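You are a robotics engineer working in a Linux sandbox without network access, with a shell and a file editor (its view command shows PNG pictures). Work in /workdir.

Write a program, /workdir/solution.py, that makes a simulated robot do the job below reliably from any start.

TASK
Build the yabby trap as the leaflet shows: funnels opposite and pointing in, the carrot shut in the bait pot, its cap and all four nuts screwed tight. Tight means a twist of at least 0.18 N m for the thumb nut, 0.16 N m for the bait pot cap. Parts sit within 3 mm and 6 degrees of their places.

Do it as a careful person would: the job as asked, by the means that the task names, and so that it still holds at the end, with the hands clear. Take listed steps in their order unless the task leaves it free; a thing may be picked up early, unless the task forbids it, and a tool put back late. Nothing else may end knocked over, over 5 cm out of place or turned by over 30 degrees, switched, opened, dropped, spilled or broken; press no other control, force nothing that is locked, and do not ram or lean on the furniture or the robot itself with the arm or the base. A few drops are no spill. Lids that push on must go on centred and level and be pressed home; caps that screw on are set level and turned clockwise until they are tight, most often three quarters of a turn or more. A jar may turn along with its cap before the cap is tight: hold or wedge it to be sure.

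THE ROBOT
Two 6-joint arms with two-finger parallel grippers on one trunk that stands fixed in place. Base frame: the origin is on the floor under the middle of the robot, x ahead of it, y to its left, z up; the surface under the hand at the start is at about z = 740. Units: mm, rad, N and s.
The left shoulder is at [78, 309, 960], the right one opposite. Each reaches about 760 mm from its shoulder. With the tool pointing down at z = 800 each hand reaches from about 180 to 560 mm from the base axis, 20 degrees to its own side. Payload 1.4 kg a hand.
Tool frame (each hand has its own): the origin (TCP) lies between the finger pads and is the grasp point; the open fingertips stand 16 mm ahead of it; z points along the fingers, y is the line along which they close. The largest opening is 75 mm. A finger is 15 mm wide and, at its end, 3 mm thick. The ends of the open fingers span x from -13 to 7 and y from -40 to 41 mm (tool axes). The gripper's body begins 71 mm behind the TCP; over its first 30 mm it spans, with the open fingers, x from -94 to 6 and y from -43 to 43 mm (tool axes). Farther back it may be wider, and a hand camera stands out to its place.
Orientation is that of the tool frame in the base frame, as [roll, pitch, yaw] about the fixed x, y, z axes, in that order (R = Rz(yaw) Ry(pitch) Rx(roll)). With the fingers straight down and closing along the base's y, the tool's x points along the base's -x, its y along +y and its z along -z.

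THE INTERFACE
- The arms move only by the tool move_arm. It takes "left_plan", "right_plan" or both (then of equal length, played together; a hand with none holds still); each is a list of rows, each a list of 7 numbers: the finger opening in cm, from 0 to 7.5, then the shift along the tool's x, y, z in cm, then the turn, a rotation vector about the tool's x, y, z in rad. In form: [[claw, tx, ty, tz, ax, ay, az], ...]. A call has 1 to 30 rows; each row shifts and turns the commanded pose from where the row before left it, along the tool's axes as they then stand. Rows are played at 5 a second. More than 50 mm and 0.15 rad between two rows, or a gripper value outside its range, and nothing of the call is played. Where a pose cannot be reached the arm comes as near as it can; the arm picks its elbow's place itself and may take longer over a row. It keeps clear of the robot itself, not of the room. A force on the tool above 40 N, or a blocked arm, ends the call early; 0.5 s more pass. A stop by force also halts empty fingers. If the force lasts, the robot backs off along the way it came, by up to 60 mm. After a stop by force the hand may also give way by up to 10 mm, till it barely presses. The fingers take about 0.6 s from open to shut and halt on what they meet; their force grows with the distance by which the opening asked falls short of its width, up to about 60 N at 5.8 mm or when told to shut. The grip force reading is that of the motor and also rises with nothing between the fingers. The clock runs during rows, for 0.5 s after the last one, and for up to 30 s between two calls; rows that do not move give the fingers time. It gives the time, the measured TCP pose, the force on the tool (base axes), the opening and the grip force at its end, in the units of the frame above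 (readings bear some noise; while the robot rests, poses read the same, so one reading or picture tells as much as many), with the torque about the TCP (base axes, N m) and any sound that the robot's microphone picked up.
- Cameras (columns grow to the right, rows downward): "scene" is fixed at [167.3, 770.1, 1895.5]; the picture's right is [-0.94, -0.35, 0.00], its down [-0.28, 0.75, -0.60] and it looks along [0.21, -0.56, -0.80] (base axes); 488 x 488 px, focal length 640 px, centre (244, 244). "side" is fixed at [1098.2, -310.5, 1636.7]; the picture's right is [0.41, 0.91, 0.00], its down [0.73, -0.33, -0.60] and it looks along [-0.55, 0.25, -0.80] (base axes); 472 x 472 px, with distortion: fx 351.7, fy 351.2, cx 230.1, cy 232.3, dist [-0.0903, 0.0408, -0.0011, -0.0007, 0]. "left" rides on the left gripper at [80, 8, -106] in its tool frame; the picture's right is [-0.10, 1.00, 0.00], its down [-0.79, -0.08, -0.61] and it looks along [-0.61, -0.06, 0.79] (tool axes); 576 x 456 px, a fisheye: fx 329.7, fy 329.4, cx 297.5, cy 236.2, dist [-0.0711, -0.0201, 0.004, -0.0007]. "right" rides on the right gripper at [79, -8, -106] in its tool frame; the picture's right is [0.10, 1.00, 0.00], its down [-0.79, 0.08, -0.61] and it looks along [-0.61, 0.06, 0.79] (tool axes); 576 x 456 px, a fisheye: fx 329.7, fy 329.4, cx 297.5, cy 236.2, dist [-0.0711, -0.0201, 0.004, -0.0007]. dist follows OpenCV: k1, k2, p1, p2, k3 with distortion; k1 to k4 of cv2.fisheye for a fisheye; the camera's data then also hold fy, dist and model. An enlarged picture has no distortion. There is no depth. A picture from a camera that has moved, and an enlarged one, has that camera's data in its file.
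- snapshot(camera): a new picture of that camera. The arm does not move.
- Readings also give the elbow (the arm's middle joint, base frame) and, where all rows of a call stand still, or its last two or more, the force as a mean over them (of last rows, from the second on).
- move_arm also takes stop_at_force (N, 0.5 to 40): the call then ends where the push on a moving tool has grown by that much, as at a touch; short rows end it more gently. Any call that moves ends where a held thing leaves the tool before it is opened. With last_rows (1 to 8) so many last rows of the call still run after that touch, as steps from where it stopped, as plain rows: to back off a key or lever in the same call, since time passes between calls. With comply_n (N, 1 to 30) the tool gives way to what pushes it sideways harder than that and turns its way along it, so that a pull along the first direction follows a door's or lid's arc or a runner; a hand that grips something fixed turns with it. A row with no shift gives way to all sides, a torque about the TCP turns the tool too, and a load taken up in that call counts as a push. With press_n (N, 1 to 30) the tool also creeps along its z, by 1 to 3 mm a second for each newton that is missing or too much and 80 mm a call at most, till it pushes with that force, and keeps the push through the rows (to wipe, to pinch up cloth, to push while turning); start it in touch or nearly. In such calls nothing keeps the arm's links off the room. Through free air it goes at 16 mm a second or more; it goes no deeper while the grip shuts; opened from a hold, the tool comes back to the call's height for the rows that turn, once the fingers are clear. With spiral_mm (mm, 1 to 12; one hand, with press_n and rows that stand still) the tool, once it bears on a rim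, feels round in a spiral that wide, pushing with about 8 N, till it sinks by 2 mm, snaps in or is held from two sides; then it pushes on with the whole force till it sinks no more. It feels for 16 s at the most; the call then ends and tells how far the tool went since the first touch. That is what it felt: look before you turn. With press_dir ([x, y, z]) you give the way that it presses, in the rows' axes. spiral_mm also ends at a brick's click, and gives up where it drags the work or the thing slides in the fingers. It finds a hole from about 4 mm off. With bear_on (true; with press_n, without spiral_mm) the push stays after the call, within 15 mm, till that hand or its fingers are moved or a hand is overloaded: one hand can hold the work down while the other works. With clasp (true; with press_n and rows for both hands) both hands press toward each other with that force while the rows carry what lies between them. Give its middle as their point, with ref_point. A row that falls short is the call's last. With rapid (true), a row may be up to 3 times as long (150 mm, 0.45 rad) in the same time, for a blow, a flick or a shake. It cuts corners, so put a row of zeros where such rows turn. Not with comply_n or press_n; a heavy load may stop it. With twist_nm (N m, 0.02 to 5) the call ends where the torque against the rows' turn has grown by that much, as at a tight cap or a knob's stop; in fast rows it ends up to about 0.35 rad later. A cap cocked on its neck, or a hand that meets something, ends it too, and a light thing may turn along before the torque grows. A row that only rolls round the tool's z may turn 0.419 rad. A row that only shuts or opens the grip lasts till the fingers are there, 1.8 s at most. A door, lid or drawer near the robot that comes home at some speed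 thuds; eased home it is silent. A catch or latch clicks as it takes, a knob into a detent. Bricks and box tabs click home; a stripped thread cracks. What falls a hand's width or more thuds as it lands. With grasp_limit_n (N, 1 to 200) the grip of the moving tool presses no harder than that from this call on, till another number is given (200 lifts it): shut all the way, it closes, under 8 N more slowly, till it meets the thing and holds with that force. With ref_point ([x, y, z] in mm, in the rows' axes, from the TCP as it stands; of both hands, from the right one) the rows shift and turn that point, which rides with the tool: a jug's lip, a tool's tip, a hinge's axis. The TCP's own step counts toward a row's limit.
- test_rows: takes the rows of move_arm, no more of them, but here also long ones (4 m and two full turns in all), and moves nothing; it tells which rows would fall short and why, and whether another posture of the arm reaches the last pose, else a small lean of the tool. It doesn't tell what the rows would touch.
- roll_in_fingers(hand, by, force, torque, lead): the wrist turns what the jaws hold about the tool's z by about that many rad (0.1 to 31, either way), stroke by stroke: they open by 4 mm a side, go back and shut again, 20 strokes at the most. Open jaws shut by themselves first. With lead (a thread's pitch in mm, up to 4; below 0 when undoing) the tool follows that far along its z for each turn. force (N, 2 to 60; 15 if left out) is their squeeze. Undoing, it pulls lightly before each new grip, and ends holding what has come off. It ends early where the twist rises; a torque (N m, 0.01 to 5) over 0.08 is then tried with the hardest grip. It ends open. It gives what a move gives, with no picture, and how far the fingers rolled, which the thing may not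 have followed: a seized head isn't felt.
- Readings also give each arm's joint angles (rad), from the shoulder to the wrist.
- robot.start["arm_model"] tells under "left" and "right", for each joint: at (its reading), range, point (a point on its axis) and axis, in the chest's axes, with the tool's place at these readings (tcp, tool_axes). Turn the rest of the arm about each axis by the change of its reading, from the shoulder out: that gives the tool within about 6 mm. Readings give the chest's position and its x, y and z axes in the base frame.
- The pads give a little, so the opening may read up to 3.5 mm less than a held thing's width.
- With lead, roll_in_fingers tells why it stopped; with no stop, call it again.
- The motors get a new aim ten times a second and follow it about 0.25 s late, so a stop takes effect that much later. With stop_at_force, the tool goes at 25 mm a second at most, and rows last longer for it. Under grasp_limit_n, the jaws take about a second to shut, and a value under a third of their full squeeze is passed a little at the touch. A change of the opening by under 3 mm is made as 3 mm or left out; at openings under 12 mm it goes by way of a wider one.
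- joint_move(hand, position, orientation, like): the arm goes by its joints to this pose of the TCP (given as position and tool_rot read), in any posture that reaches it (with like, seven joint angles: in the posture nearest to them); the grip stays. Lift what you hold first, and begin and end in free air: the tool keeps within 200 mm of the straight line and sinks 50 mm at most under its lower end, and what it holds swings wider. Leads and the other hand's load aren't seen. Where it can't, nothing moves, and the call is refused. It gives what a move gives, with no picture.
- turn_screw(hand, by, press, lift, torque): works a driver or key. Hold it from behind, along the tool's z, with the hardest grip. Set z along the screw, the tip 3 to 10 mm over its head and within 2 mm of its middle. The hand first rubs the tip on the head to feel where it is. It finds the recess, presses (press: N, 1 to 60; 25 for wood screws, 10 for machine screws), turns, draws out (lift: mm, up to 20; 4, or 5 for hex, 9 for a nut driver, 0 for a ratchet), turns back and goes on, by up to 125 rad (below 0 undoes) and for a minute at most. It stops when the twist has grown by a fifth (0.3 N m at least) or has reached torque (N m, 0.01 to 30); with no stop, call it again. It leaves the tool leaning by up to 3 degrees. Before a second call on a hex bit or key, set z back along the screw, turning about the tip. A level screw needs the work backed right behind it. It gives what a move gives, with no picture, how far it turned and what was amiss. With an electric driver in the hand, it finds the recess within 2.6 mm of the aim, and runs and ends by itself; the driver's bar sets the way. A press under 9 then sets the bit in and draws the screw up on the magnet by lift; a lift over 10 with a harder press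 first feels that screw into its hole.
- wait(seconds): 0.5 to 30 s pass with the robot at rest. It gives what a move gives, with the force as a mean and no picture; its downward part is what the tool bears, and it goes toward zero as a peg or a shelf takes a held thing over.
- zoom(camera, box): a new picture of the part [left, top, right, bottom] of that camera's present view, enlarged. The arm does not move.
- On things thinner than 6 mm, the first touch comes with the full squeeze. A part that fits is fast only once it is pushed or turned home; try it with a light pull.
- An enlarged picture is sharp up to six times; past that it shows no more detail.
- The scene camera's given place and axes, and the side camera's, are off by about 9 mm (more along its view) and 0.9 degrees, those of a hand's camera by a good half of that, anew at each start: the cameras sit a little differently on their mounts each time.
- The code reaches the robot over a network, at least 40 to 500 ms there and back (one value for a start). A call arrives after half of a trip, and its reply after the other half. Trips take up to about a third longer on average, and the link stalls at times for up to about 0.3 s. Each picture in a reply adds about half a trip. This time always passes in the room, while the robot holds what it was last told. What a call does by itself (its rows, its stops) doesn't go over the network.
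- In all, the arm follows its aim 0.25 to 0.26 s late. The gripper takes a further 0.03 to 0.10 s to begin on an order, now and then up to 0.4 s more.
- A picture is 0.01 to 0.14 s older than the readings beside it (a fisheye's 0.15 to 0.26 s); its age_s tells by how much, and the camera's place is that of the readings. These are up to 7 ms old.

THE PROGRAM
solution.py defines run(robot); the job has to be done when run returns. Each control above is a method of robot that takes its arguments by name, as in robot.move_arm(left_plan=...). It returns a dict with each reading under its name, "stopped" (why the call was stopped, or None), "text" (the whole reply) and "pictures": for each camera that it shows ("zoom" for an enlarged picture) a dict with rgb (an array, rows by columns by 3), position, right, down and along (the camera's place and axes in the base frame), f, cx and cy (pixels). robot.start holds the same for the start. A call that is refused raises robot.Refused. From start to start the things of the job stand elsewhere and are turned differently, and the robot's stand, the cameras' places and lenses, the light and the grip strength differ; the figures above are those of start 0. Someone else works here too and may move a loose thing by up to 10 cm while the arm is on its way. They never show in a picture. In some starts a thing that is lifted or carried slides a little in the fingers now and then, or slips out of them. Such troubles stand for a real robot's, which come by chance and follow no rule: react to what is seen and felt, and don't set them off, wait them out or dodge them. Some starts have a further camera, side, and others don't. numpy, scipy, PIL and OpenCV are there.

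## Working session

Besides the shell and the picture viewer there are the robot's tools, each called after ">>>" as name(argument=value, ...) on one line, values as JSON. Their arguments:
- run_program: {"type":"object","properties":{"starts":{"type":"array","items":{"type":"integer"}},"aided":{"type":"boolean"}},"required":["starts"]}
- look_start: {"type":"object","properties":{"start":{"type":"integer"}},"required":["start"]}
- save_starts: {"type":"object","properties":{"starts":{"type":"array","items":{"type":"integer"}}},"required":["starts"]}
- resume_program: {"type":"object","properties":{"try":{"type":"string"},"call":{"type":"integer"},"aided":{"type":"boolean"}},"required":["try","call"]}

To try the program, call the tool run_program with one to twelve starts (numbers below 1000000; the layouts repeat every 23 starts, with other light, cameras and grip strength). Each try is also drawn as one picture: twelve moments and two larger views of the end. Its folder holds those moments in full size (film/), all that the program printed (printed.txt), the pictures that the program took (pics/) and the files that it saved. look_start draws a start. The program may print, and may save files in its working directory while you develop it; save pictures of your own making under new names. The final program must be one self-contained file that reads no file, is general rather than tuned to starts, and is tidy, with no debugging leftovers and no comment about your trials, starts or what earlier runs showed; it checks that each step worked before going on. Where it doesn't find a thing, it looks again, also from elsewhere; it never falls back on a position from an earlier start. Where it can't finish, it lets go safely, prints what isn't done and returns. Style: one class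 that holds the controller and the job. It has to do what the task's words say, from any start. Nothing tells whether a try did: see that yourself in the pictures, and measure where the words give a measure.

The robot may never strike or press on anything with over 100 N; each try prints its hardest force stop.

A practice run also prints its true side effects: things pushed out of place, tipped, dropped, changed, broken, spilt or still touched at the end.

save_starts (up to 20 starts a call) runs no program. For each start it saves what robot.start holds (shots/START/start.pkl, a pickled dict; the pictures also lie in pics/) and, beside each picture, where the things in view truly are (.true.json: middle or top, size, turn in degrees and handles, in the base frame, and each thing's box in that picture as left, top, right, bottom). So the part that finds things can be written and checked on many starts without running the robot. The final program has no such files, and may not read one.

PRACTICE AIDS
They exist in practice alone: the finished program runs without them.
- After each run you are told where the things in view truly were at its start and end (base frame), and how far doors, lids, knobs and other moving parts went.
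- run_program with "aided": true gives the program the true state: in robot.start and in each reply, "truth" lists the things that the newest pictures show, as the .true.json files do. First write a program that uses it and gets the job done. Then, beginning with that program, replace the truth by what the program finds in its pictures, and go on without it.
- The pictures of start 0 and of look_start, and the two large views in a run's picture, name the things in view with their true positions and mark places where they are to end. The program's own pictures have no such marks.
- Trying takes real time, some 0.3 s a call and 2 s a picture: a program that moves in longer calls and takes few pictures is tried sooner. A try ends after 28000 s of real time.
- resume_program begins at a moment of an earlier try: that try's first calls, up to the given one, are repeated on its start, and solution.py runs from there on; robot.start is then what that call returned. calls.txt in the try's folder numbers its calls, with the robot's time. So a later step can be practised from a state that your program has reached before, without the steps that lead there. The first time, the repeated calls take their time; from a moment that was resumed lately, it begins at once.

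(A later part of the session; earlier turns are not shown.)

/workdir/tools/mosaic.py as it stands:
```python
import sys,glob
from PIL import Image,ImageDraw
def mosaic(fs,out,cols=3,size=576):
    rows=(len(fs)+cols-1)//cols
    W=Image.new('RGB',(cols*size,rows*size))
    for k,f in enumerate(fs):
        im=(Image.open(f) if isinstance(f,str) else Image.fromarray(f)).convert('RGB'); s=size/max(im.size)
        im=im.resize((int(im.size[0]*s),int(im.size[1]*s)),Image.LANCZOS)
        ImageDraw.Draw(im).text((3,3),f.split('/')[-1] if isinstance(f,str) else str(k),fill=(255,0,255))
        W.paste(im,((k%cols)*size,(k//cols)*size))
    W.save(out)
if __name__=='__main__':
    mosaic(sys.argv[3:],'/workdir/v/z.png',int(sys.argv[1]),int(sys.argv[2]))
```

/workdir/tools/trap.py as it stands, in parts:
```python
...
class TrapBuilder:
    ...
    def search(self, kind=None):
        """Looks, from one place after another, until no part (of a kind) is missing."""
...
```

```bash
cd /workdir; awk '$1>=60 && $1<=200' runs/034_start303/log.txt | grep -v "root\|fit .* \(scene\|side\)\|search\|recheck" | cut -c1-190 | head -90; grep -h "TEXT.*reach" runs/034*/log.txt | cut -c1-200 | sed 's/approached as far as the arm can//' | head -40
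```

```text
  60  100      pushed miss [ 0.5 -0.  -1.1] r tcp [ 301.  -280.1  758.6] lag [ 0  8 -4 -5 -4  3] F [-2.9, 0.5, 1.5] T [-0.08, 0.04, -0.04] gap 24.4 51.6
  60  100      > release right
  61  101       pushed miss [-2.5 -1.1  0.8] r tcp [ 298.5 -281.2  759.4] lag [-1  0  1  3  6  3] F [0.3, 0.3, -0.8] T [0.01, 0.03, 0.02] gap 24.4 51.2
  62  103       grip 48 r tcp [ 298.5 -281.4  759.4] lag [-2  1  0  4  3  2] F [0.4, 0.2, 0.0] T [0.0, -0.02, -0.03] gap 48.4 0.1
  64  104      fit 87 right nut match 0.83 n 52 surprise 1.1 stout -0.6 move [-0.   0.  -0.  -2.9 -2.4 -0.1]
  64  104    < set_aside True 
  66  104    > plan_haul base@615,-51 A(169, 4, 4) A(169,)
  66  104    < plan_haul [A(21, 4, 4) []] 
  66  104    > take base@615,-51 choice(right tilt 37 at [-2.3 -4.  43.8] goal P(300 -36 740 y-0 t0) cost 0.83)
  66  104     > go right P(595 -87 832 y-119 t37) P(604 -71 808 y-119 t37) P(613 -55 784 y-119 t37) P(613 -55 784 y-119 t37)
  68  111     fit 112 right base match 0.87 n 453 surprise 1.6 stout -0.6 move [ 0.1  0.1  0.1 -0.1  1.  -0.1]
  71  115     fit 113 right base match 0.81 n 351 surprise 1.9 stout -0.7 move [ 0.1  0.  -0.   0.6 -0.9  0.2]
  73  116     fit 114 right base match 0.82 n 349 surprise 1.1 stout -0.7 move [ 0.   0.  -0.   0.  -0.3 -0.1]
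  74  118     grip 0 r tcp [613.6 -55.4 784.1] lag [ 1  9  8 -3  3  0] F [2.0, 0.4, 1.0] T [-0.09, 0.18, 0.01] gap 42.8 51.2
  75  119    pushed miss [ 9.5 -2.2  0.2] r tcp [590.9 -55.6 784.4] lag [ 22 -15  23  67 -10  -7] F [14.6, 2.1, -2.5] T [0.07, 0.32, -0.06] gap 43.0 51.1
  76  121    pushed miss [ 9.2 -3.6 -0.4] r tcp [559.1 -55.5 783.8] lag [ 30  -9  16  97 -27 -10] F [8.4, -0.5, -0.1] T [0.38, -0.03, -0.18] gap 42.8 51.1
  77  122    pushed miss [ 5.6 -2.6 -0.6] r tcp [524.  -53.  783.6] lag [ 31  -3  16 107 -40  -6] F [9.5, -0.7, 0.1] T [0.12, -0.09, -0.17] gap 42.8 51.3
  78  124    pushed miss [ 4.1 -1.2 -0.6] r tcp [491.  -50.1 783.6] lag [ 30  -5  30 100 -47  16] F [9.8, -0.1, -0.2] T [0.19, -0.23, -0.04] gap 42.8 50.9
  79  125    pushed miss [ 3.2 -2.3 -1.1] r tcp [458.6 -49.6 783.1] lag [ 33  -2  26 114 -51  18] F [7.0, -0.7, -0.3] T [0.11, -0.29, -0.12] gap 42.8 50.3
  80  127    pushed miss [ 0.4 -1.5 -1.5] r tcp [424.3 -47.4 782.6] lag [ 30   2  20 117 -65  20] F [6.6, -2.6, -0.2] T [0.26, -0.11, -0.05] gap 42.8 50.6
  81  128    pushed miss [ 0.3 -1.1 -1.1] r tcp [392.6 -45.5 783. ] lag [ 31   1  23 109 -63  27] F [8.5, 0.1, 0.1] T [-0.2, -0.19, -0.27] gap 42.8 51.1
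  82  130    pushed miss [-4.6  1.5 -1. ] r tcp [356.2 -41.4 783.1] lag [ 18   5  20  98 -63  36] F [7.1, 1.3, -0.1] T [-0.31, -0.2, -0.1] gap 42.8 50.6
  83  131    pushed miss [-1.3 -1.7 -1.2] r tcp [328.  -43.1 782.9] lag [ 25   3  15  99 -60  26] F [7.2, 0.1, 0.4] T [0.07, -0.27, -0.06] gap 42.7 51.0
  84  133    pushed miss [-0.1 -1.6 -1. ] r tcp [297.7 -41.5 783.2] lag [ 29   0  13  82 -68  21] F [7.6, 0.8, 0.2] T [-0.03, 0.01, 0.0] gap 42.7 51.0
  84  133    > release right
  85  134     pushed miss [1.4 0.  0.1] r tcp [299.1 -41.5 783.2] lag [ 4  2 -4  8 -5 -1] F [-3.3, -1.4, 0.0] T [0.17, -0.29, -0.18] gap 42.7 50.7
  86  135     grip 75 r tcp [298.9 -41.2 783.1] lag [ 3  1 -4  8 -4  0] F [-1.5, -0.7, 0.9] T [-0.05, -0.02, -0.04] gap 74.6 0.1
  88  136    fit 115 right base match 0.87 n 445 surprise 1.5 stout -0.6 move [ 0.   0.1 -3.6  2.9 -0.3 -0.4]
  88  136   < haul None cpu 4
  88  136   > haul base@302,-37 ns A(169, 4, 4) A(169,)
  90  136    > plan_haul base@302,-37 A(169, 4, 4) A(169,)
  90  136    < plan_haul [A(21, 4, 4) []] 
  90  136    > rest right
  91  144    < rest True 
  91  144    > take base@302,-37 choice(left tilt 30 at [-0.9  3.5 44.3] goal P(300 -36 740 y-0 t0) cost 0.66)
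  91  144     > go left P(296 -5 836 y101 t30) P(299 -19 810 y101 t30) P(302 -34 784 y101 t30) P(302 -34 784 y101 t30)
  93  149     fit 140 left base match 0.86 n 291 surprise 1.2 stout -0.8 move [ 0.  -0.  -0.1 -0.5 -0.7  0.5]
  96  153     fit 141 left base match 0.85 n 273 surprise 1.1 stout -0.9 move [-0.   0.1 -0.  -0.1 -0.3  0.1]
  97  154     grip 0 l tcp [302.1 -33.1 784. ] lag [-3 12 -6 -4  8 -5] F [-1.3, 1.6, 0.7] T [-0.09, 0.05, -0.03] gap 41.5 51.5
  97  154    > release left
  98  155     pushed miss [ 0.  -0.3  0.3] l tcp [302.1 -33.4 784.3] lag [-3  4 -5  1  0 -2] F [-0.8, 0.1, -0.2] T [-0.09, -0.11, -0.02] gap 41.5 51.1
  99  156     grip 75 l tcp [302.2 -33.3 784.2] lag [-2  3 -3 -1  2 -1] F [-2.1, 0.2, -0.6] T [-0.04, -0.02, 0.01] gap 75.0 0.1
 101  158    fit 142 left base match 0.85 n 301 surprise 0.8 stout -0.7 move [ 0.1  0.  -0.1 -0.1  0.2 -0.2]
 101  158   > haul base@302,-37 ns A(170, 4, 4) A(170,)
 103  158    > plan_haul base@302,-37 A(170, 4, 4) A(170,)
 103  158    < plan_haul [A(21, 4, 4) []] 
 103  158    > take base@302,-37 choice(left tilt 30 at [-0.9  3.5 44.3] goal P(300 -36 740 y0 t0) cost 0.66)
 103  158     > go left P(297 -5 836 y101 t30) P(299 -19 810 y101 t30) P(302 -34 784 y101 t30) P(302 -34 784 y101 t30)
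 105  161     fit 167 left base match 0.87 n 287 surprise 1.2 stout -0.6 move [-0.  -0.   0.  -0.1 -0.3  0.3]
 108  164     fit 168 left base match 0.83 n 272 surprise 1.3 stout -0.9 move [-0.1  0.  -0.1 -0.2 -0.3  0.2]
 109  167     grip 0 l tcp [302.1 -33.5 783.3] lag [-8  0 -4  0  1 -2] F [-0.7, -0.5, 0.3] T [0.03, 0.02, -0.05] gap 41.5 51.2
 109  167    > release left
 110  168     pushed miss [-0.1  0.1  0. ] l tcp [302.  -33.4 783.3] lag [-4  1 -3 -1 -1 -3] F [2.3, -1.5, 0.7] T [0.21, 0.12, -0.11] gap 41.5 51.3
 111  169     grip 75 l tcp [301.6 -32.7 783. ] lag [-3  1 -1 -7  0 -1] F [-0.3, 1.0, -1.5] T [0.0, 0.01, 0.0] gap 75.0 0.0
 113  170    fit 169 left base match 0.85 n 304 surprise 1.4 stout -0.7 move [ 0.1  0.  -0.1 -0.9  1.   0.2]
 113  170  < place_base SETBACK the base does not stay where it is needed
 113  170  > recover
 113  170  > place_base
 113  170   > haul base@302,-36 ns A(170, 4, 4) A(170,)
 115  170    > plan_haul base@302,-36 A(170, 4, 4) A(170,)
 115  170    < plan_haul [A(21, 4, 4) []] 
 115  170    > take base@302,-36 choice(left tilt 30 at [-0.9  3.5 44.3] goal P(300 -36 740 y0 t0) cost 0.66)
 115  170     > go left P(296 -4 836 y101 t30) P(299 -19 810 y101 t30) P(302 -33 784 y101 t30) P(302 -33 784 y101 t30)
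 117  174     fit 194 left base match 0.85 n 305 surprise 2.2 stout -0.7 move [-0.   0.  -0.  -0.  -1.  -0.1]
 120  177     fit 195 left base match 0.85 n 272 surprise 1.4 stout -1.2 move [-0.   0.  -0.1  0.2 -0.2 -0.1]
 121  179     grip 0 l tcp [302.  -33.4 784.6] lag [-7 14 -6 -2  1 -4] F [-1.9, 0.1, 1.6] T [0.06, -0.31, 0.12] gap 41.5 50.4
 121  179    > release left
 122  180     pushed miss [ 0.1 -0.1  0.2] l tcp [302.1 -33.5 784.8] lag [-5  3 -3 -2 -2 -4] F [-0.6, 1.0, -0.8] T [-0.05, -0.22, 0.06] gap 41.5 50.9
 123  181     grip 75 l tcp [302.2 -33.4 784.8] lag [-5  3 -3 -2 -1 -4] F [-0.3, -0.5, -0.2] T [0.03, 0.01, 0.01] gap 75.0 0.1
 125  183    fit 196 left base match 0.85 n 307 surprise 0.6 stout -0.3 move [ 0.   0.   0.2 -0.6 -0.1 -0.3]
 125  183   > haul base@302,-37 ns A(170, 4, 4) A(170,)
 127  183    > plan_haul base@302,-37 A(170, 4, 4) A(170,)
 127  183    < plan_haul [A(21, 4, 4) []] 
 127  183    > take base@302,-37 choice(left tilt 30 at [-0.9  3.5 44.3] goal P(300 -36 740 y0 t0) cost 0.66)
 127  183     > go left P(296 -5 836 y101 t30) P(299 -20 810 y101 t30) P(302 -34 784 y101 t30) P(302 -34 784 y101 t30)
 129  186     fit 221 left base match 0.86 n 301 surprise 0.9 stout -0.5 move [ 0.  -0.  -0.  -0.2 -0.1  0.2]
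 131  188     fit 222 left base match 0.85 n 269 surprise 1.2 stout -1.1 move [-0.   0.  -0.   0.2  0.2  0. ]
 132  190     grip 0 l tcp [302.1 -34.5 783.5] lag [  5   9  -2 -10   8   2] F [-1.1, 3.2, 1.6] T [-0.34, 0.16, -0.09] gap 41.5 51.2
 132  190    > release left
 133  191     pushed miss [ 0.1 -0.   0.2] l tcp [302.3 -34.5 783.7] lag [ 0  4 -4 -1  1 -2] F [-0.9, 1.7, -1.3] T [-0.23, 0.01, -0.03] gap 41.5 51.2
 134  192     grip 75 l tcp [302.4 -34.4 783.7] lag [ 0  4 -4  0  1 -3] F [-1.3, 1.6, 0.3] T [-0.03, -0.04, -0.01] gap 75.0 0.1
 136  194    fit 223 left base match 0.86 n 301 surprise 0.6 stout -0.5 move [ 0.   0.  -0.1 -0.8 -0.4 -0.1]
 136  194   > haul base@301,-38 ns A(170, 4, 4) A(170,)
 138  194    > plan_haul base@301,-38 A(170, 4, 4) A(170,)
 138  194    < plan_haul [A(21, 4, 4) []] 
 138  194    > take base@301,-38 choice(left tilt 30 at [-0.9  3.5 44.3] goal P(300 -36 740 y0 t0) cost 0.66)
 138  194     > go left P(296 -5 836 y101 t30) P(298 -20 810 y101 t30) P(301 -35 784 y101 t30) P(301 -35 784 y101 t30)
 140  197     fit 248 left base match 0.86 n 296 surprise 1.9 stout -0.6 move [-0.  -0.1  0.1  0.9  0.   0.1]
 143  200     fit 249 left base match 0.85 n 270 surprise 1.1 stout -0.8 move [-0.1  0.  -0.  -0.  -0.1  0.1]
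 144  202     grip 0 l tcp [302.6 -34.8 784.8] lag [-6  5 -6 -2  0 -4] F [1.3, -1.8, 0.5] T [0.24, 0.32, -0.13] gap 41.5 50.7
 302  588     TEXT left hand out of reach, : row 1 (row 1: the arm would meet the robot's body; short by 8.0 mm and 0.017 rad)
 105  191    TEXT left hand out of reach, : row 2 (row 2: the arm would meet the robot's body; short by 7.0 mm and 0.0 rad)
 108  195     TEXT left hand out of reach, : row 1 (row 1: the arm would meet the robot's body; short by 36.0 mm and 0.122 rad)
 303  469     TEXT left hand out of reach, : row 1 (row 1: the arm would meet the robot's body; short by 4.0 mm and 0.017 rad)
```

```bash
cd /workdir; grep -n "> mount nut\|SETBACK.*insert\|insert SETBACK\|> insert\|> screw" runs/034_start306/log.txt | tail -22 | cut -c1-100; awk '$1>=800 && $1<=850' runs/034_start306/log.txt | grep -v "root\|fit .* \(scene\|side\)\|search\|recheck\|TEXT" | cut -c1-190 | head -90
```

```text
1319: 537  785   > screw nut@417,130 None
1397: 613 1003  > mount nut
1415: 621 1014   > insert right
1451: 638 1044   > screw nut@416,-94 None
1548: 712 1257  > mount nut
1564: 721 1269   > insert right
1662: 760 1375   < insert SETBACK the nut did not go in
1667: 762 1377  > mount nut
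1668: 762 1377   > insert right
1766: 801 1481   < insert SETBACK the nut did not go in
1771: 803 1483  > mount nut
1772: 803 1483   > insert right
1870: 842 1587   < insert SETBACK the nut did not go in
1875: 844 1589  > mount nut
1876: 844 1589   > insert right
1974: 884 1693   < insert SETBACK the nut did not go in
1979: 886 1696  > mount nut
1980: 886 1696   > insert right
2078: 926 1800   < insert SETBACK the nut did not go in
2083: 928 1802  > mount nut
2084: 928 1802   > insert right
2182: 967 1905   < insert SETBACK the nut did not go in
 800 1480     pushed miss [-2.1 -0.1  0. ] r tcp [190.4 -95.4 900.5] lag [-10  23   8 -39   0  -4] F [-1.7, -1.1, 5.2] T [-0.04, -0.02, -0.02] gap 24.2 55.4
 800 1480    < wiggle [-2.2 -0.1 -1.3] 
 801 1481    pushed miss [-1.4 -1.3 -1.7] r tcp [189.  -96.6 912.2] lag [ -3 -14  -9   5   2   0] F [-0.4, -0.3, -3.0] T [0.06, 0.02, 0.02] gap 24.2 55.4
 801 1481   < insert SETBACK the nut did not go in
 801 1481  < mount SETBACK the nut did not go in
 801 1481  > recover
 802 1482   grip 0 r tcp [188.9 -96.3 912.5] lag [ -3 -12  -9   5   2   0] F [0.4, 0.2, -1.9] T [0.03, -0.03, 0.02] gap 24.1 55.2
 803 1483  > mount nut
 803 1483   > insert right
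 803 1483    > go right P(192 -95 927 y-120 t3) P(192 -95 902 y-120 t3) P(192 -95 895 y-120 t3)
 804 1484    > aim_at right P(193 -94 894 y45 t0) [right]
 805 1484     fit 820 right base match 0.55 n 395 surprise 1.2 stout 0.3 move [ 0.  -0.   0.1  0.6 -0.3  0.1]
 805 1484     fit 821 right base match 0.54 n 402 surprise 0.8 stout 0.5 move [ 0.  -0.   0.1  0.3 -0.3  0.3]
 805 1484     fit 822 right base match 0.54 n 401 surprise 0.8 stout 0.5 move [ 0.  -0.   0.1  0.2 -0.2  0.3]
 805 1484     fit 823 right nut match 0.96 n 18 surprise 0.5 stout -0.3 move [-0.1  0.6  0.   0.1  0.  -0.3]
 806 1484     fit 824 right base match 0.66 n 474 surprise 2.5 stout 0.3 move [ 0.1 -0.  -0.1 -0.1  0.2  0. ]
 806 1484     fit 825 right nut match 0.96 n 28 surprise 1.3 stout 0.0 move [-0.   0.3 -0.  -0.2  0.   0.6]
 806 1484    < aim_at True 
 807 1487    > aim_at right P(193 -95 882 y45 t0) [right]
 808 1487     fit 826 right base match 0.53 n 396 surprise 1.0 stout 0.2 move [ 0.   0.   0.1 -0.4 -0.1 -0.1]
 808 1487     fit 827 right base match 0.55 n 404 surprise 0.7 stout 0.3 move [ 0.   0.   0.1 -0.7 -0.1 -0. ]
 808 1487     fit 828 right base match 0.54 n 401 surprise 0.5 stout 0.3 move [ 0.  -0.   0.1 -0.5 -0.2 -0.1]
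 808 1487     fit 829 right nut match 0.94 n 18 surprise 0.7 stout -0.2 move [-0.3  0.5 -0.1  0.3 -0.  -0.6]
 809 1487     fit 830 right base match 0.71 n 459 surprise 2.3 stout 0.4 move [ 0.1 -0.  -0.1  0.   0.3 -0. ]
 809 1487     fit 831 right nut match 0.90 n 28 surprise 1.3 stout 0.2 move [ 0.1 -0.1 -0.2 -0.3  0.   0.6]
 809 1487    < aim_at True 
 810 1490    pushed miss [-0.6  0.6  1.3] r tcp [191.6 -95.1 901. ] lag [ -7   9  12 -13  -3  -3] F [1.1, 3.1, 4.8] T [-0.07, -0.05, -0.04] gap 24.1 55.3
 810 1490    > wiggle right P(193 -94 882 y45 t0) 0 0
 811 1491     pushed miss [-0.3  0.3 -0.4] r tcp [191.9 -95.4 900.6] lag [ -6   8  11 -23   8   2] F [0.8, 4.6, 4.3] T [0.02, -0.03, -0.03] gap 24.1 54.5
 811 1491    < wiggle [-0.3  0.4 -1.1] 
 811 1491    > wiggle right P(193 -94 882 y45 t0) 2 0
 812 1497     pushed miss [-0.6  0.1 -0.1] r tcp [191.6 -95.7 900.5] lag [ -8  10  11 -12   1  -2] F [-1.2, -0.8, 2.7] T [-0.03, -0.1, -0.01] gap 24.1 54.7
 812 1497    < wiggle [-0.6  0.1 -1.2] 
 812 1497    > wiggle right P(193 -94 882 y45 t0) 3.50 0
 813 1504     pushed miss [-0.4  0.8  0.2] r tcp [191.9 -94.9 900.7] lag [ -9  18  14 -25   1  -1] F [-0.4, 0.2, 5.7] T [-0.03, -0.09, 0.03] gap 24.1 55.7
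 813 1504    < wiggle [-0.4  0.8 -1.1] 
 813 1504    > wiggle right P(193 -94 882 y45 t0) 5 0
 814 1510     pushed miss [-2.7  0.9 -0.7] r tcp [189.6 -94.8 900. ] lag [ -2  22   7 -32   4  -2] F [-1.2, -2.8, 4.3] T [-0.01, 0.03, 0.04] gap 24.1 55.0
 814 1510    < wiggle [-2.7  0.9 -1.8] 
 815 1511    pushed miss [-1.1 -1.6 -1.6] r tcp [188.5 -96.4 912.1] lag [  0 -19  -5  -2   1   1] F [0.2, -0.1, -3.8] T [0.02, 0.0, 0.03] gap 24.1 55.0
 816 1512    > aim_at right P(193 -94 882 y45 t0) [right]
 817 1512     fit 832 right base match 0.54 n 404 surprise 1.0 stout 0.7 move [-0.   0.   0.1 -0.  -0.  -0.1]
 817 1512     fit 833 right base match 0.55 n 415 surprise 0.9 stout 0.8 move [ 0.   0.   0.2 -0.5 -0.  -0. ]
 817 1512     fit 834 right base match 0.55 n 394 surprise 0.9 stout 0.7 move [-0.   0.   0.2  0.1 -0.  -0.2]
 817 1512     fit 835 right nut match 0.93 n 18 surprise 0.5 stout -0.1 move [-0.1  0.3 -0.   0.2 -0.  -0.5]
 818 1512     fit 836 right base match 0.70 n 468 surprise 2.1 stout 0.5 move [ 0.1 -0.  -0.1  0.1  0.2  0. ]
 818 1512     fit 837 right nut match 0.92 n 27 surprise 1.2 stout 0.2 move [-0.2  0.3  0.1 -0.4 -0.   0.7]
 818 1512    < aim_at True 
 819 1515    pushed miss [-0.6  1.6  1.2] r tcp [191.7 -94.1 900.8] lag [-11   5  16 -14  -6  -6] F [1.5, 3.8, 4.6] T [-0.08, 0.03, -0.01] gap 24.1 55.0
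 819 1515    > wiggle right P(193 -94 882 y45 t0) 0 0
 820 1516     pushed miss [-0.5  1.5 -0.3] r tcp [191.8 -94.2 900.5] lag [ -9  -1  20 -27   1   0] F [0.6, 1.4, 4.1] T [-0.06, -0.06, 0.0] gap 24.1 55.2
 820 1516    < wiggle [-0.5  1.5 -1.1] 
 820 1516    > wiggle right P(193 -94 882 y45 t0) 2 0
 821 1522     pushed miss [-0.5  1.2 -0.2] r tcp [191.8 -94.4 900.2] lag [-11   7  14 -21   0  -1] F [-1.5, -0.2, 3.2] T [-0.01, -0.09, -0.05] gap 24.1 54.9
 821 1522    < wiggle [-0.4  1.3 -1.3] 
 821 1522    > wiggle right P(193 -94 882 y45 t0) 3.50 0
 822 1529     pushed miss [-0.2  1.5  0.1] r tcp [192.1 -94.1 900.3] lag [ -7  17  15 -23   3  -1] F [-2.1, -0.5, 5.1] T [-0.02, -0.08, -0.01] gap 24.1 55.0
 822 1529    < wiggle [-0.3  1.5 -1.3] 
 822 1529    > wiggle right P(193 -94 882 y45 t0) 5 0
 823 1535     pushed miss [-0.9  1.  -0.3] r tcp [191.4 -94.6 900. ] lag [ -3  22  10 -29   1   4] F [-0.3, -2.9, 3.8] T [0.06, 0.02, 0.07] gap 24.1 55.8
 823 1535    < wiggle [-0.9  1.  -1.6] 
 824 1536    pushed miss [-0.9 -1.2 -1.2] r tcp [190.5 -95.8 912.4] lag [ -1 -15  -7   2   1   3] F [1.0, -0.1, -3.6] T [0.03, -0.01, -0.01] gap 24.1 54.7
 825 1537    > aim_at right P(193 -94 882 y45 t0) [right]
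 826 1537     fit 838 right base match 0.55 n 405 surprise 1.1 stout 0.7 move [ 0.  -0.   0.1 -0.1 -0.1  0. ]
 826 1537     fit 839 right base match 0.58 n 403 surprise 1.0 stout 0.8 move [ 0.  -0.   0.1 -0.2 -0.1  0. ]
 826 1537     fit 840 right base match 0.55 n 399 surprise 0.9 stout 0.7 move [ 0.  -0.   0.1 -0.1 -0.1  0.1]
 826 1537     fit 841 right nut match 0.94 n 18 surprise 0.5 stout 0.0 move [-0.1  0.1  0.   0.2 -0.  -0.5]
 827 1537     fit 842 right base match 0.69 n 472 surprise 2.2 stout 0.5 move [ 0.1 -0.  -0.1 -0.   0.1 -0. ]
 827 1537     fit 843 right nut match 0.94 n 28 surprise 1.4 stout 0.2 move [ 0.   0.2 -0.  -0.3 -0.   0.7]
 827 1537    < aim_at True 
 828 1540    pushed miss [-0.7  1.3  1.2] r tcp [191.5 -94.3 900.6] lag [-11   6  15 -14  -5   1] F [0.5, 0.6, 3.1] T [-0.02, -0.05, -0.02] gap 24.1 55.2
 828 1540    > wiggle right P(193 -94 882 y45 t0) 0 0
 829 1541     pushed miss [-0.6  1.1 -0.3] r tcp [191.7 -94.5 900.3] lag [-10   3  17 -25  -1  -2] F [-0.7, -0.6, 3.9] T [-0.07, -0.06, 0.07] gap 24.1 54.8
 829 1541    < wiggle [-0.5  1.1 -1.1] 
 829 1541    > wiggle right P(193 -94 882 y45 t0) 2 0
 830 1548     pushed miss [-0.4  0.6  0.1] r tcp [191.9 -95.  900.4] lag [ -8   6  15 -19   0  -1] F [-0.3, 1.2, 3.7] T [-0.05, -0.08, 0.01] gap 24.0 55.0
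 830 1548    < wiggle [-0.4  0.7 -1. ] 
 830 1548    > wiggle right P(193 -94 882 y45 t0) 3.50 0
 831 1554     pushed miss [-0.3  0.7  0.1] r tcp [192.  -94.9 900.5] lag [-10  21  11 -21  -2  -2] F [-2.4, -2.2, 3.9] T [-0.02, -0.04, 0.01] gap 24.0 55.4
 831 1554    < wiggle [-0.3  0.7 -0.9] 
 831 1554    > wiggle right P(193 -94 882 y45 t0) 5 0
 832 1560     pushed miss [-2.5 -0.5 -0.4] r tcp [189.8 -96.1 900.1] lag [ -1  20   9 -37   2   6] F [-1.3, -3.0, 4.4] T [-0.02, 0.02, 0.04] gap 22.9 54.9
 832 1560    < wiggle [-2.7 -0.6 -1.4] 
 833 1562    pushed miss [-1.3 -1.  -0.8] r tcp [188.4 -97.  912.6] lag [ -3 -14  -6   1   1   3] F [0.2, -0.1, -2.5] T [0.01, -0.01, 0.02] gap 22.9 54.7
 834 1562    > aim_at right P(193 -94 882 y45 t0) [right]
 835 1562     fit 844 right base match 0.56 n 407 surprise 1.0 stout 0.8 move [ 0.  -0.   0.1  0.1  0.   0.1]
 835 1562     fit 845 right base match 0.58 n 414 surprise 1.0 stout 0.9 move [ 0.  -0.   0.1  0.   0.   0.1]
 835 1562     fit 846 right base match 0.58 n 415 surprise 0.9 stout 0.8 move [ 0.  -0.   0.1  0.1  0.   0.1]
 835 1562     fit 847 right nut match 0.93 n 17 surprise 1.3 stout 0.2 move [ 0.2 -0.5 -0.2 -0.7 -0.2 -2. ]
 836 1562     fit 848 right base match 0.69 n 475 surprise 2.0 stout 0.6 move [ 0.1 -0.  -0.1  0.   0.1  0. ]
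```

```bash
cd /workdir; cat tools/vf.py; python3 tools/vf.py runs/034_start306 2 760 826 830 831 843
```

```text
from dev import *
from mosaic import mosaic
run=sys.argv[1]; ims=[]
for n in sys.argv[4:]:
    d=load_fit(run,n); im=overlay(d['pic'],d['fit'],1); cv2.putText(im,n+' '+d['kind']+(' %.2f'%d['fit'].match if d['fit'] else ''),(20,20),0,.6,(0,0,255),2); ims.append(im)
mosaic(ims,'/workdir/v/z.png',int(sys.argv[2]),int(sys.argv[3]))
```

View /workdir/v/z.png

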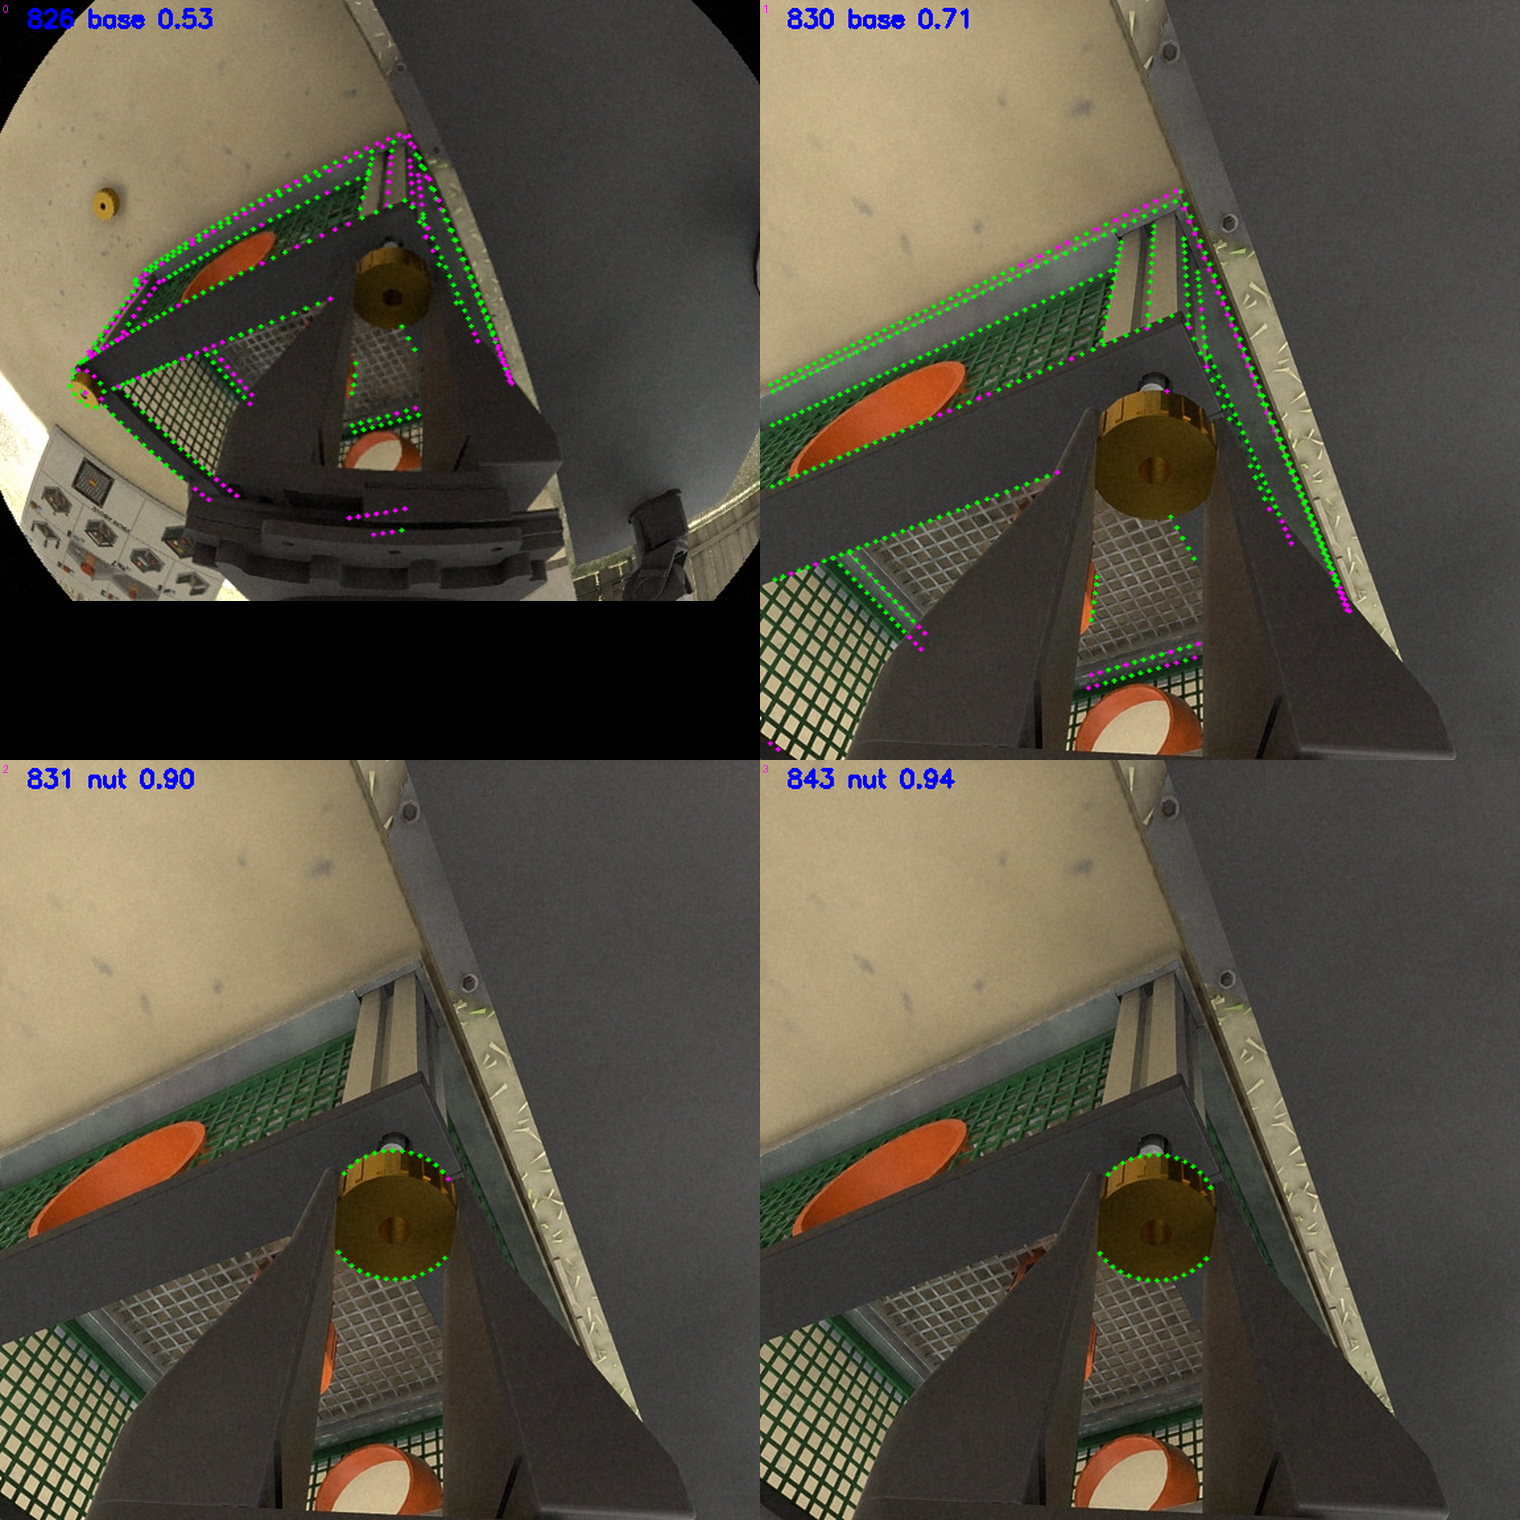

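```bash
cd /workdir; cat > tools/ins.py <<'EOF'
import sys,re
kind=sys.argv[1]
for run in sys.argv[2:]:
    on=False; out=None; print(run); cur=None
    for l in open(run+'/log.txt'):
        m=re.search(r'> mount (.*)',l)
        if m: cur=m.group(1).strip()
        if cur!=kind: continue
        if '> insert' in l: out=[l.split()[0],l.split()[-1][0]]; first=True
        if out is None: continue
        m=re.search(r'> go \w+ P\((\S+) (\S+) \S+ (\S+) (\S+)\)',l)
        if m and first: out.append('(%s %s %s %s)'%m.groups()); first=False
        if '> aim_at' in l and out[-1]!='|': out.append('|')
        m=re.search(r'< wiggle \[(.*)\]',l)
        if m: out.append('/'.join(m.group(1).split()[2::3]))
        if '> lower' in l: out.append('LOWER')
        if 'insert SETBACK' in l or '> release' in l or '> screw' in l: print(' ',*out,'FAIL' if 'SETBACK' in l else ''); out=None
EOF
python3 tools/ins.py nut runs/034_start{299,300,301,302,305,306} | cut -c1-170
```

```text
runs/034_start299
  490 r (192 -143 y-134 t0) | -1.2 -1.2 -1.1 -1.2 | -1.4 -1.7 -1.6 -1.5 | -1.5 -1.8 -1.9 -1.9 | -1.7 -2.2 -2.1 -2.1 FAIL
  531 r (191 -145 y-134 t1) | -2.1 -2.3 -2.4 -2.3 | -1.9 -2.1 -2.2 -2.3 | -2.1 -2. -2.2 -2.3 | -2.2 -2.4 -2.5 -2.2 FAIL
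  572 r (191 -145 y-134 t2) | -2. -2.4 -2.2 -2.2 | -2.1 -2. -2.3 -2.1 | -2. -2. -2. -2.2 | -2.5 -2.7 -2.6 -2.7 FAIL
  613 r (191 -145 y-134 t2) | -2.1 -2.4 -2.4 -2.3 | -1.8 -2.1 -2.2 -2.2 | -1.8 -2. -1.9 -2.1 | -5.8 LOWER -1.3 
  744 r (416 -139 y-149 t10) | -0.9 -1.2 -1.1 -1.2 | -1.5 -1.5 -1.5 -1.1 | -1.3 -1.5 -7. LOWER -1.2 
  864 r (187 80 y-120 t10) | -2.3 -2.7 -2.7 -2.6 | -2.5 -2.9 -2.9 -3. | -2.6 -2.7 -2.7 -2.6 | -2.8 -3. -3. -3.1 FAIL
  907 r (189 78 y-120 t10) | -3. -2.9 -3.2 -3.2 | -3.1 -3.3 -3.3 -3.3 | -3.1 -3.5 -3.6 -3.3 | -3.4 -3.5 -3.6 -3.7 FAIL
  948 r (189 78 y-119 t11) | -2.8 -3.5 -3.8 -3. | -3.1 -3.1 -3.8 -3.7 | -3.1 -3.5 -3.7 -3.8 | -3.1 -3.2 -3.3 -3.6 FAIL
  990 r (188 78 y-118 t11) | -3.2 -3.6 -3.5 -3.6 | -3.3 -3.7 -3.8 -3.8 | -3.5 -3.5 -3.6 -3.5 | -3.6 -3.7 -4.1 LOWER 2.2 
runs/034_start300
  547 r (189 -84 y-120 t0) | -2.2 -2.3 -2.5 -2.4 | -2.5 -2.6 -3. -3. | -2.7 -2.8 -8.5 LOWER -2.4 
  669 l (414 139 y150 t10) | -4.2 LOWER -1.5 
  770 r (410 -86 y-151 t10) | -1.7 -2.1 -2.2 -2.4 | -2.3 -2.7 -2.7 -2.7 | -2.4 -3.4 -3.5 -3.6 | -3. -3.4 -3.3 -3.4 FAIL
  813 r (410 -86 y-150 t8) | -2.4 -3. -3. -2.7 | -2.6 -2.7 -2.6 -2.7 | -2.8 -3.1 -3.5 -3.1 | -2.4 -2.6 -2.7 -3. FAIL
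  855 r (410 -86 y-150 t9) | -2.7 -2.8 -3. -2.8 | -2.2 -2.8 -2.7 -2.7 | -2.1 -2.7 -2.6 -2.8 | -2.3 -2.7 -2.8 -2.8 FAIL
  896 r (410 -86 y-150 t9) | -2.2 -2.4 -2.7 -2.5 | -1.9 -2.7 -2.9 -8.3 LOWER -2.3 
  1022 r (190 139 y-105 t20) | -2.5 -2.1 -2.6 -8. LOWER -2.1 
runs/034_start301
  475 r (189 -102 y-126 t0) | -4.5 LOWER -1.4 
  578 r (409 -124 y-156 t10) | -1.3 -1.8 -1.9 -1.7 | -1.5 -1.9 -1.9 -1.9 | -1.6 -1.8 -1.8 -1.7 | -1.3 -1.4 -1.4 -1.4 FAIL
  620 r (406 -126 y-156 t9) | -1.6 -1.9 -1.8 -1.6 | -1.5 -1.6 -1.7 -1.9 | -1.3 -1.6 -1.8 -1.9 | -1.5 -1.6 -1.6 -1.7 FAIL
  661 r (406 -126 y-156 t9) | -1.2 -1.8 -2.1 -2. | -1.2 -2. -1.7 -1.8 | -1.3 -1.7 -1.8 -1.8 | -1.4 -1.8 -1.9 -1.8 FAIL
  702 r (406 -126 y-156 t8) | -1.6 -1.6 -1.5 -1.6 | -1.4 -1.7 -1.6 -1.8 | -1. -1.4 -1.6 -1.6 | -1.2 -1.5 -1.6 -1.6 FAIL
  743 r (406 -126 y-156 t8) | -1.4 -1.8 -1.8 -2.2 | -2. -1.9 -2. -2. | -1.9 -2.2 -2.1 -2.8 | -1.6 -1.8 -1.8 -2.1 FAIL
  784 r (406 -126 y-157 t8) | -1.6 -1.7 -2.1 -1.5 | -1.5 -1.8 -7.5 LOWER -1.6 
  895 r (211 120 y-111 t10) | -2.1 -2.1 -2.5 -2.5 | -2.4 -2.6 -2.4 -2.7 | -3. -3. -3. -2.7 | -2.6 -2.6 -2.8 -3. FAIL
  938 r (208 117 y-110 t11) | -0.8 -2.5 -2.9 -2.9 | -2.8 -2.8 -3. -2.8 | -1.5 -2.7 -3. -3.1 | -2.7 -2.8 -2.8 -3. FAIL
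  979 r (208 117 y-110 t11) | -2.6 -3.3 -3. -3.1 | -2.8 -2.9 -3.3 -3.3 | -2.7 -3. -3.1 -3. | -2.5 -2.9 -3.1 -3.1 FAIL
  1021 r (208 117 y-109 t11) | -3. -2.8 -2.9 -2.8 | -2.9 -3. -3. -3.2 | -2.7 -2.7 -2.7 -2.8 | -2.3 -2.8 -2.7 -2.9 FAIL
  1063 r (208 117 y-109 t11) | -2.5 -2.8 -3.1 -3. | -2.2 -2.8 -3.1 -3.1 | -2.9 -2.9 -3. -3.1 | -2.6 -3.5 -3. -2.9 FAIL
  1105 r (208 118 y-108 t11) | -2.8 -3.2 -3.3 -2.9 | -2.9 -2.9 -2.7 -2.8 | -3. -3.2 -3.3 -3.3 | -3. -3.3 -3.7 -3.5 FAIL
runs/034_start302
  535 r (192 -109 y-121 t0) | -5.2 LOWER -2.2 
  638 r (415 -109 y-151 t10) | -7.9 LOWER -2.1 
  735 r (197 119 y-106 t10) | -2.3 -2.6 -2.4 -2.5 | -2.7 -8.4 LOWER -2.4 
  845 l (415 116 y149 t37) | -0.7 -1.1 -4.5 LOWER -0.8 
runs/034_start305
  604 r (204 -114 y-133 t0) | 0.6 0.5 -5.3 LOWER 0.7 
  716 r (425 -109 y-149 t10) | -1.8 -2.1 -2.1 -2.2 | -2.6 -8.4 LOWER -2.4 
  824 r (198 109 y-118 t10) | -1.4 -1.7 -1.9 -1.8 | -7.2 LOWER -1.6 
  940 r (418 114 y-133 t30) | -2.1 -7.1 LOWER -0.7 
runs/034_start306
  521 l (416 131 y150 t10) | -7.1 LOWER -1.3 
  621 r (416 -96 y-150 t10) | -0.9 -6.9 LOWER -0.9 
  721 r (193 -95 y-120 t1) | -1.4 -1.5 -1.5 -1.3 | -1.7 -1.8 -1.8 -1.8 | -1.7 -1.7 -1.7 -1.7 | -1.8 -1.9 -1.8 -2.1 FAIL
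  762 r (192 -96 y-120 t2) | -1.1 -1.2 -1.2 -1.2 | -1.3 -1.4 -1.2 -1.2 | -1.5 -1.5 -1.7 -1.5 | -1.2 -1.4 -1.3 -1.3 FAIL
  803 r (192 -95 y-120 t3) | -1.1 -1.2 -1.1 -1.8 | -1.1 -1.3 -1.3 -1.6 | -1.1 -1. -0.9 -1.4 | -1.9 -1.8 -2.1 -2.1 FAIL
  844 r (193 -94 y-120 t1) | -1. -1.5 -1.4 -1.7 | -1.4 -1.5 -1.6 -1.8 | -1.6 -1.8 -1.8 -2. | -0.8 -1.2 -1.4 -1.8 FAIL
  886 r (193 -94 y-119 t3) | -1.3 -1.4 -1.3 -1.4 | -1.3 -1.4 -1.4 -1.4 | -1.4 -1.4 -1.4 -1.1 | -0.9 -1. -1.1 -1.4 FAIL
  928 r (193 -94 y-120 t1) | -1.2 -1. -1.2 -1. | -0.5 -0.5 -0.6 -0.9 | -0.8 -1. -1.1 -1. | -0.9 -1.1 -0.8 -1.6 FAIL
```

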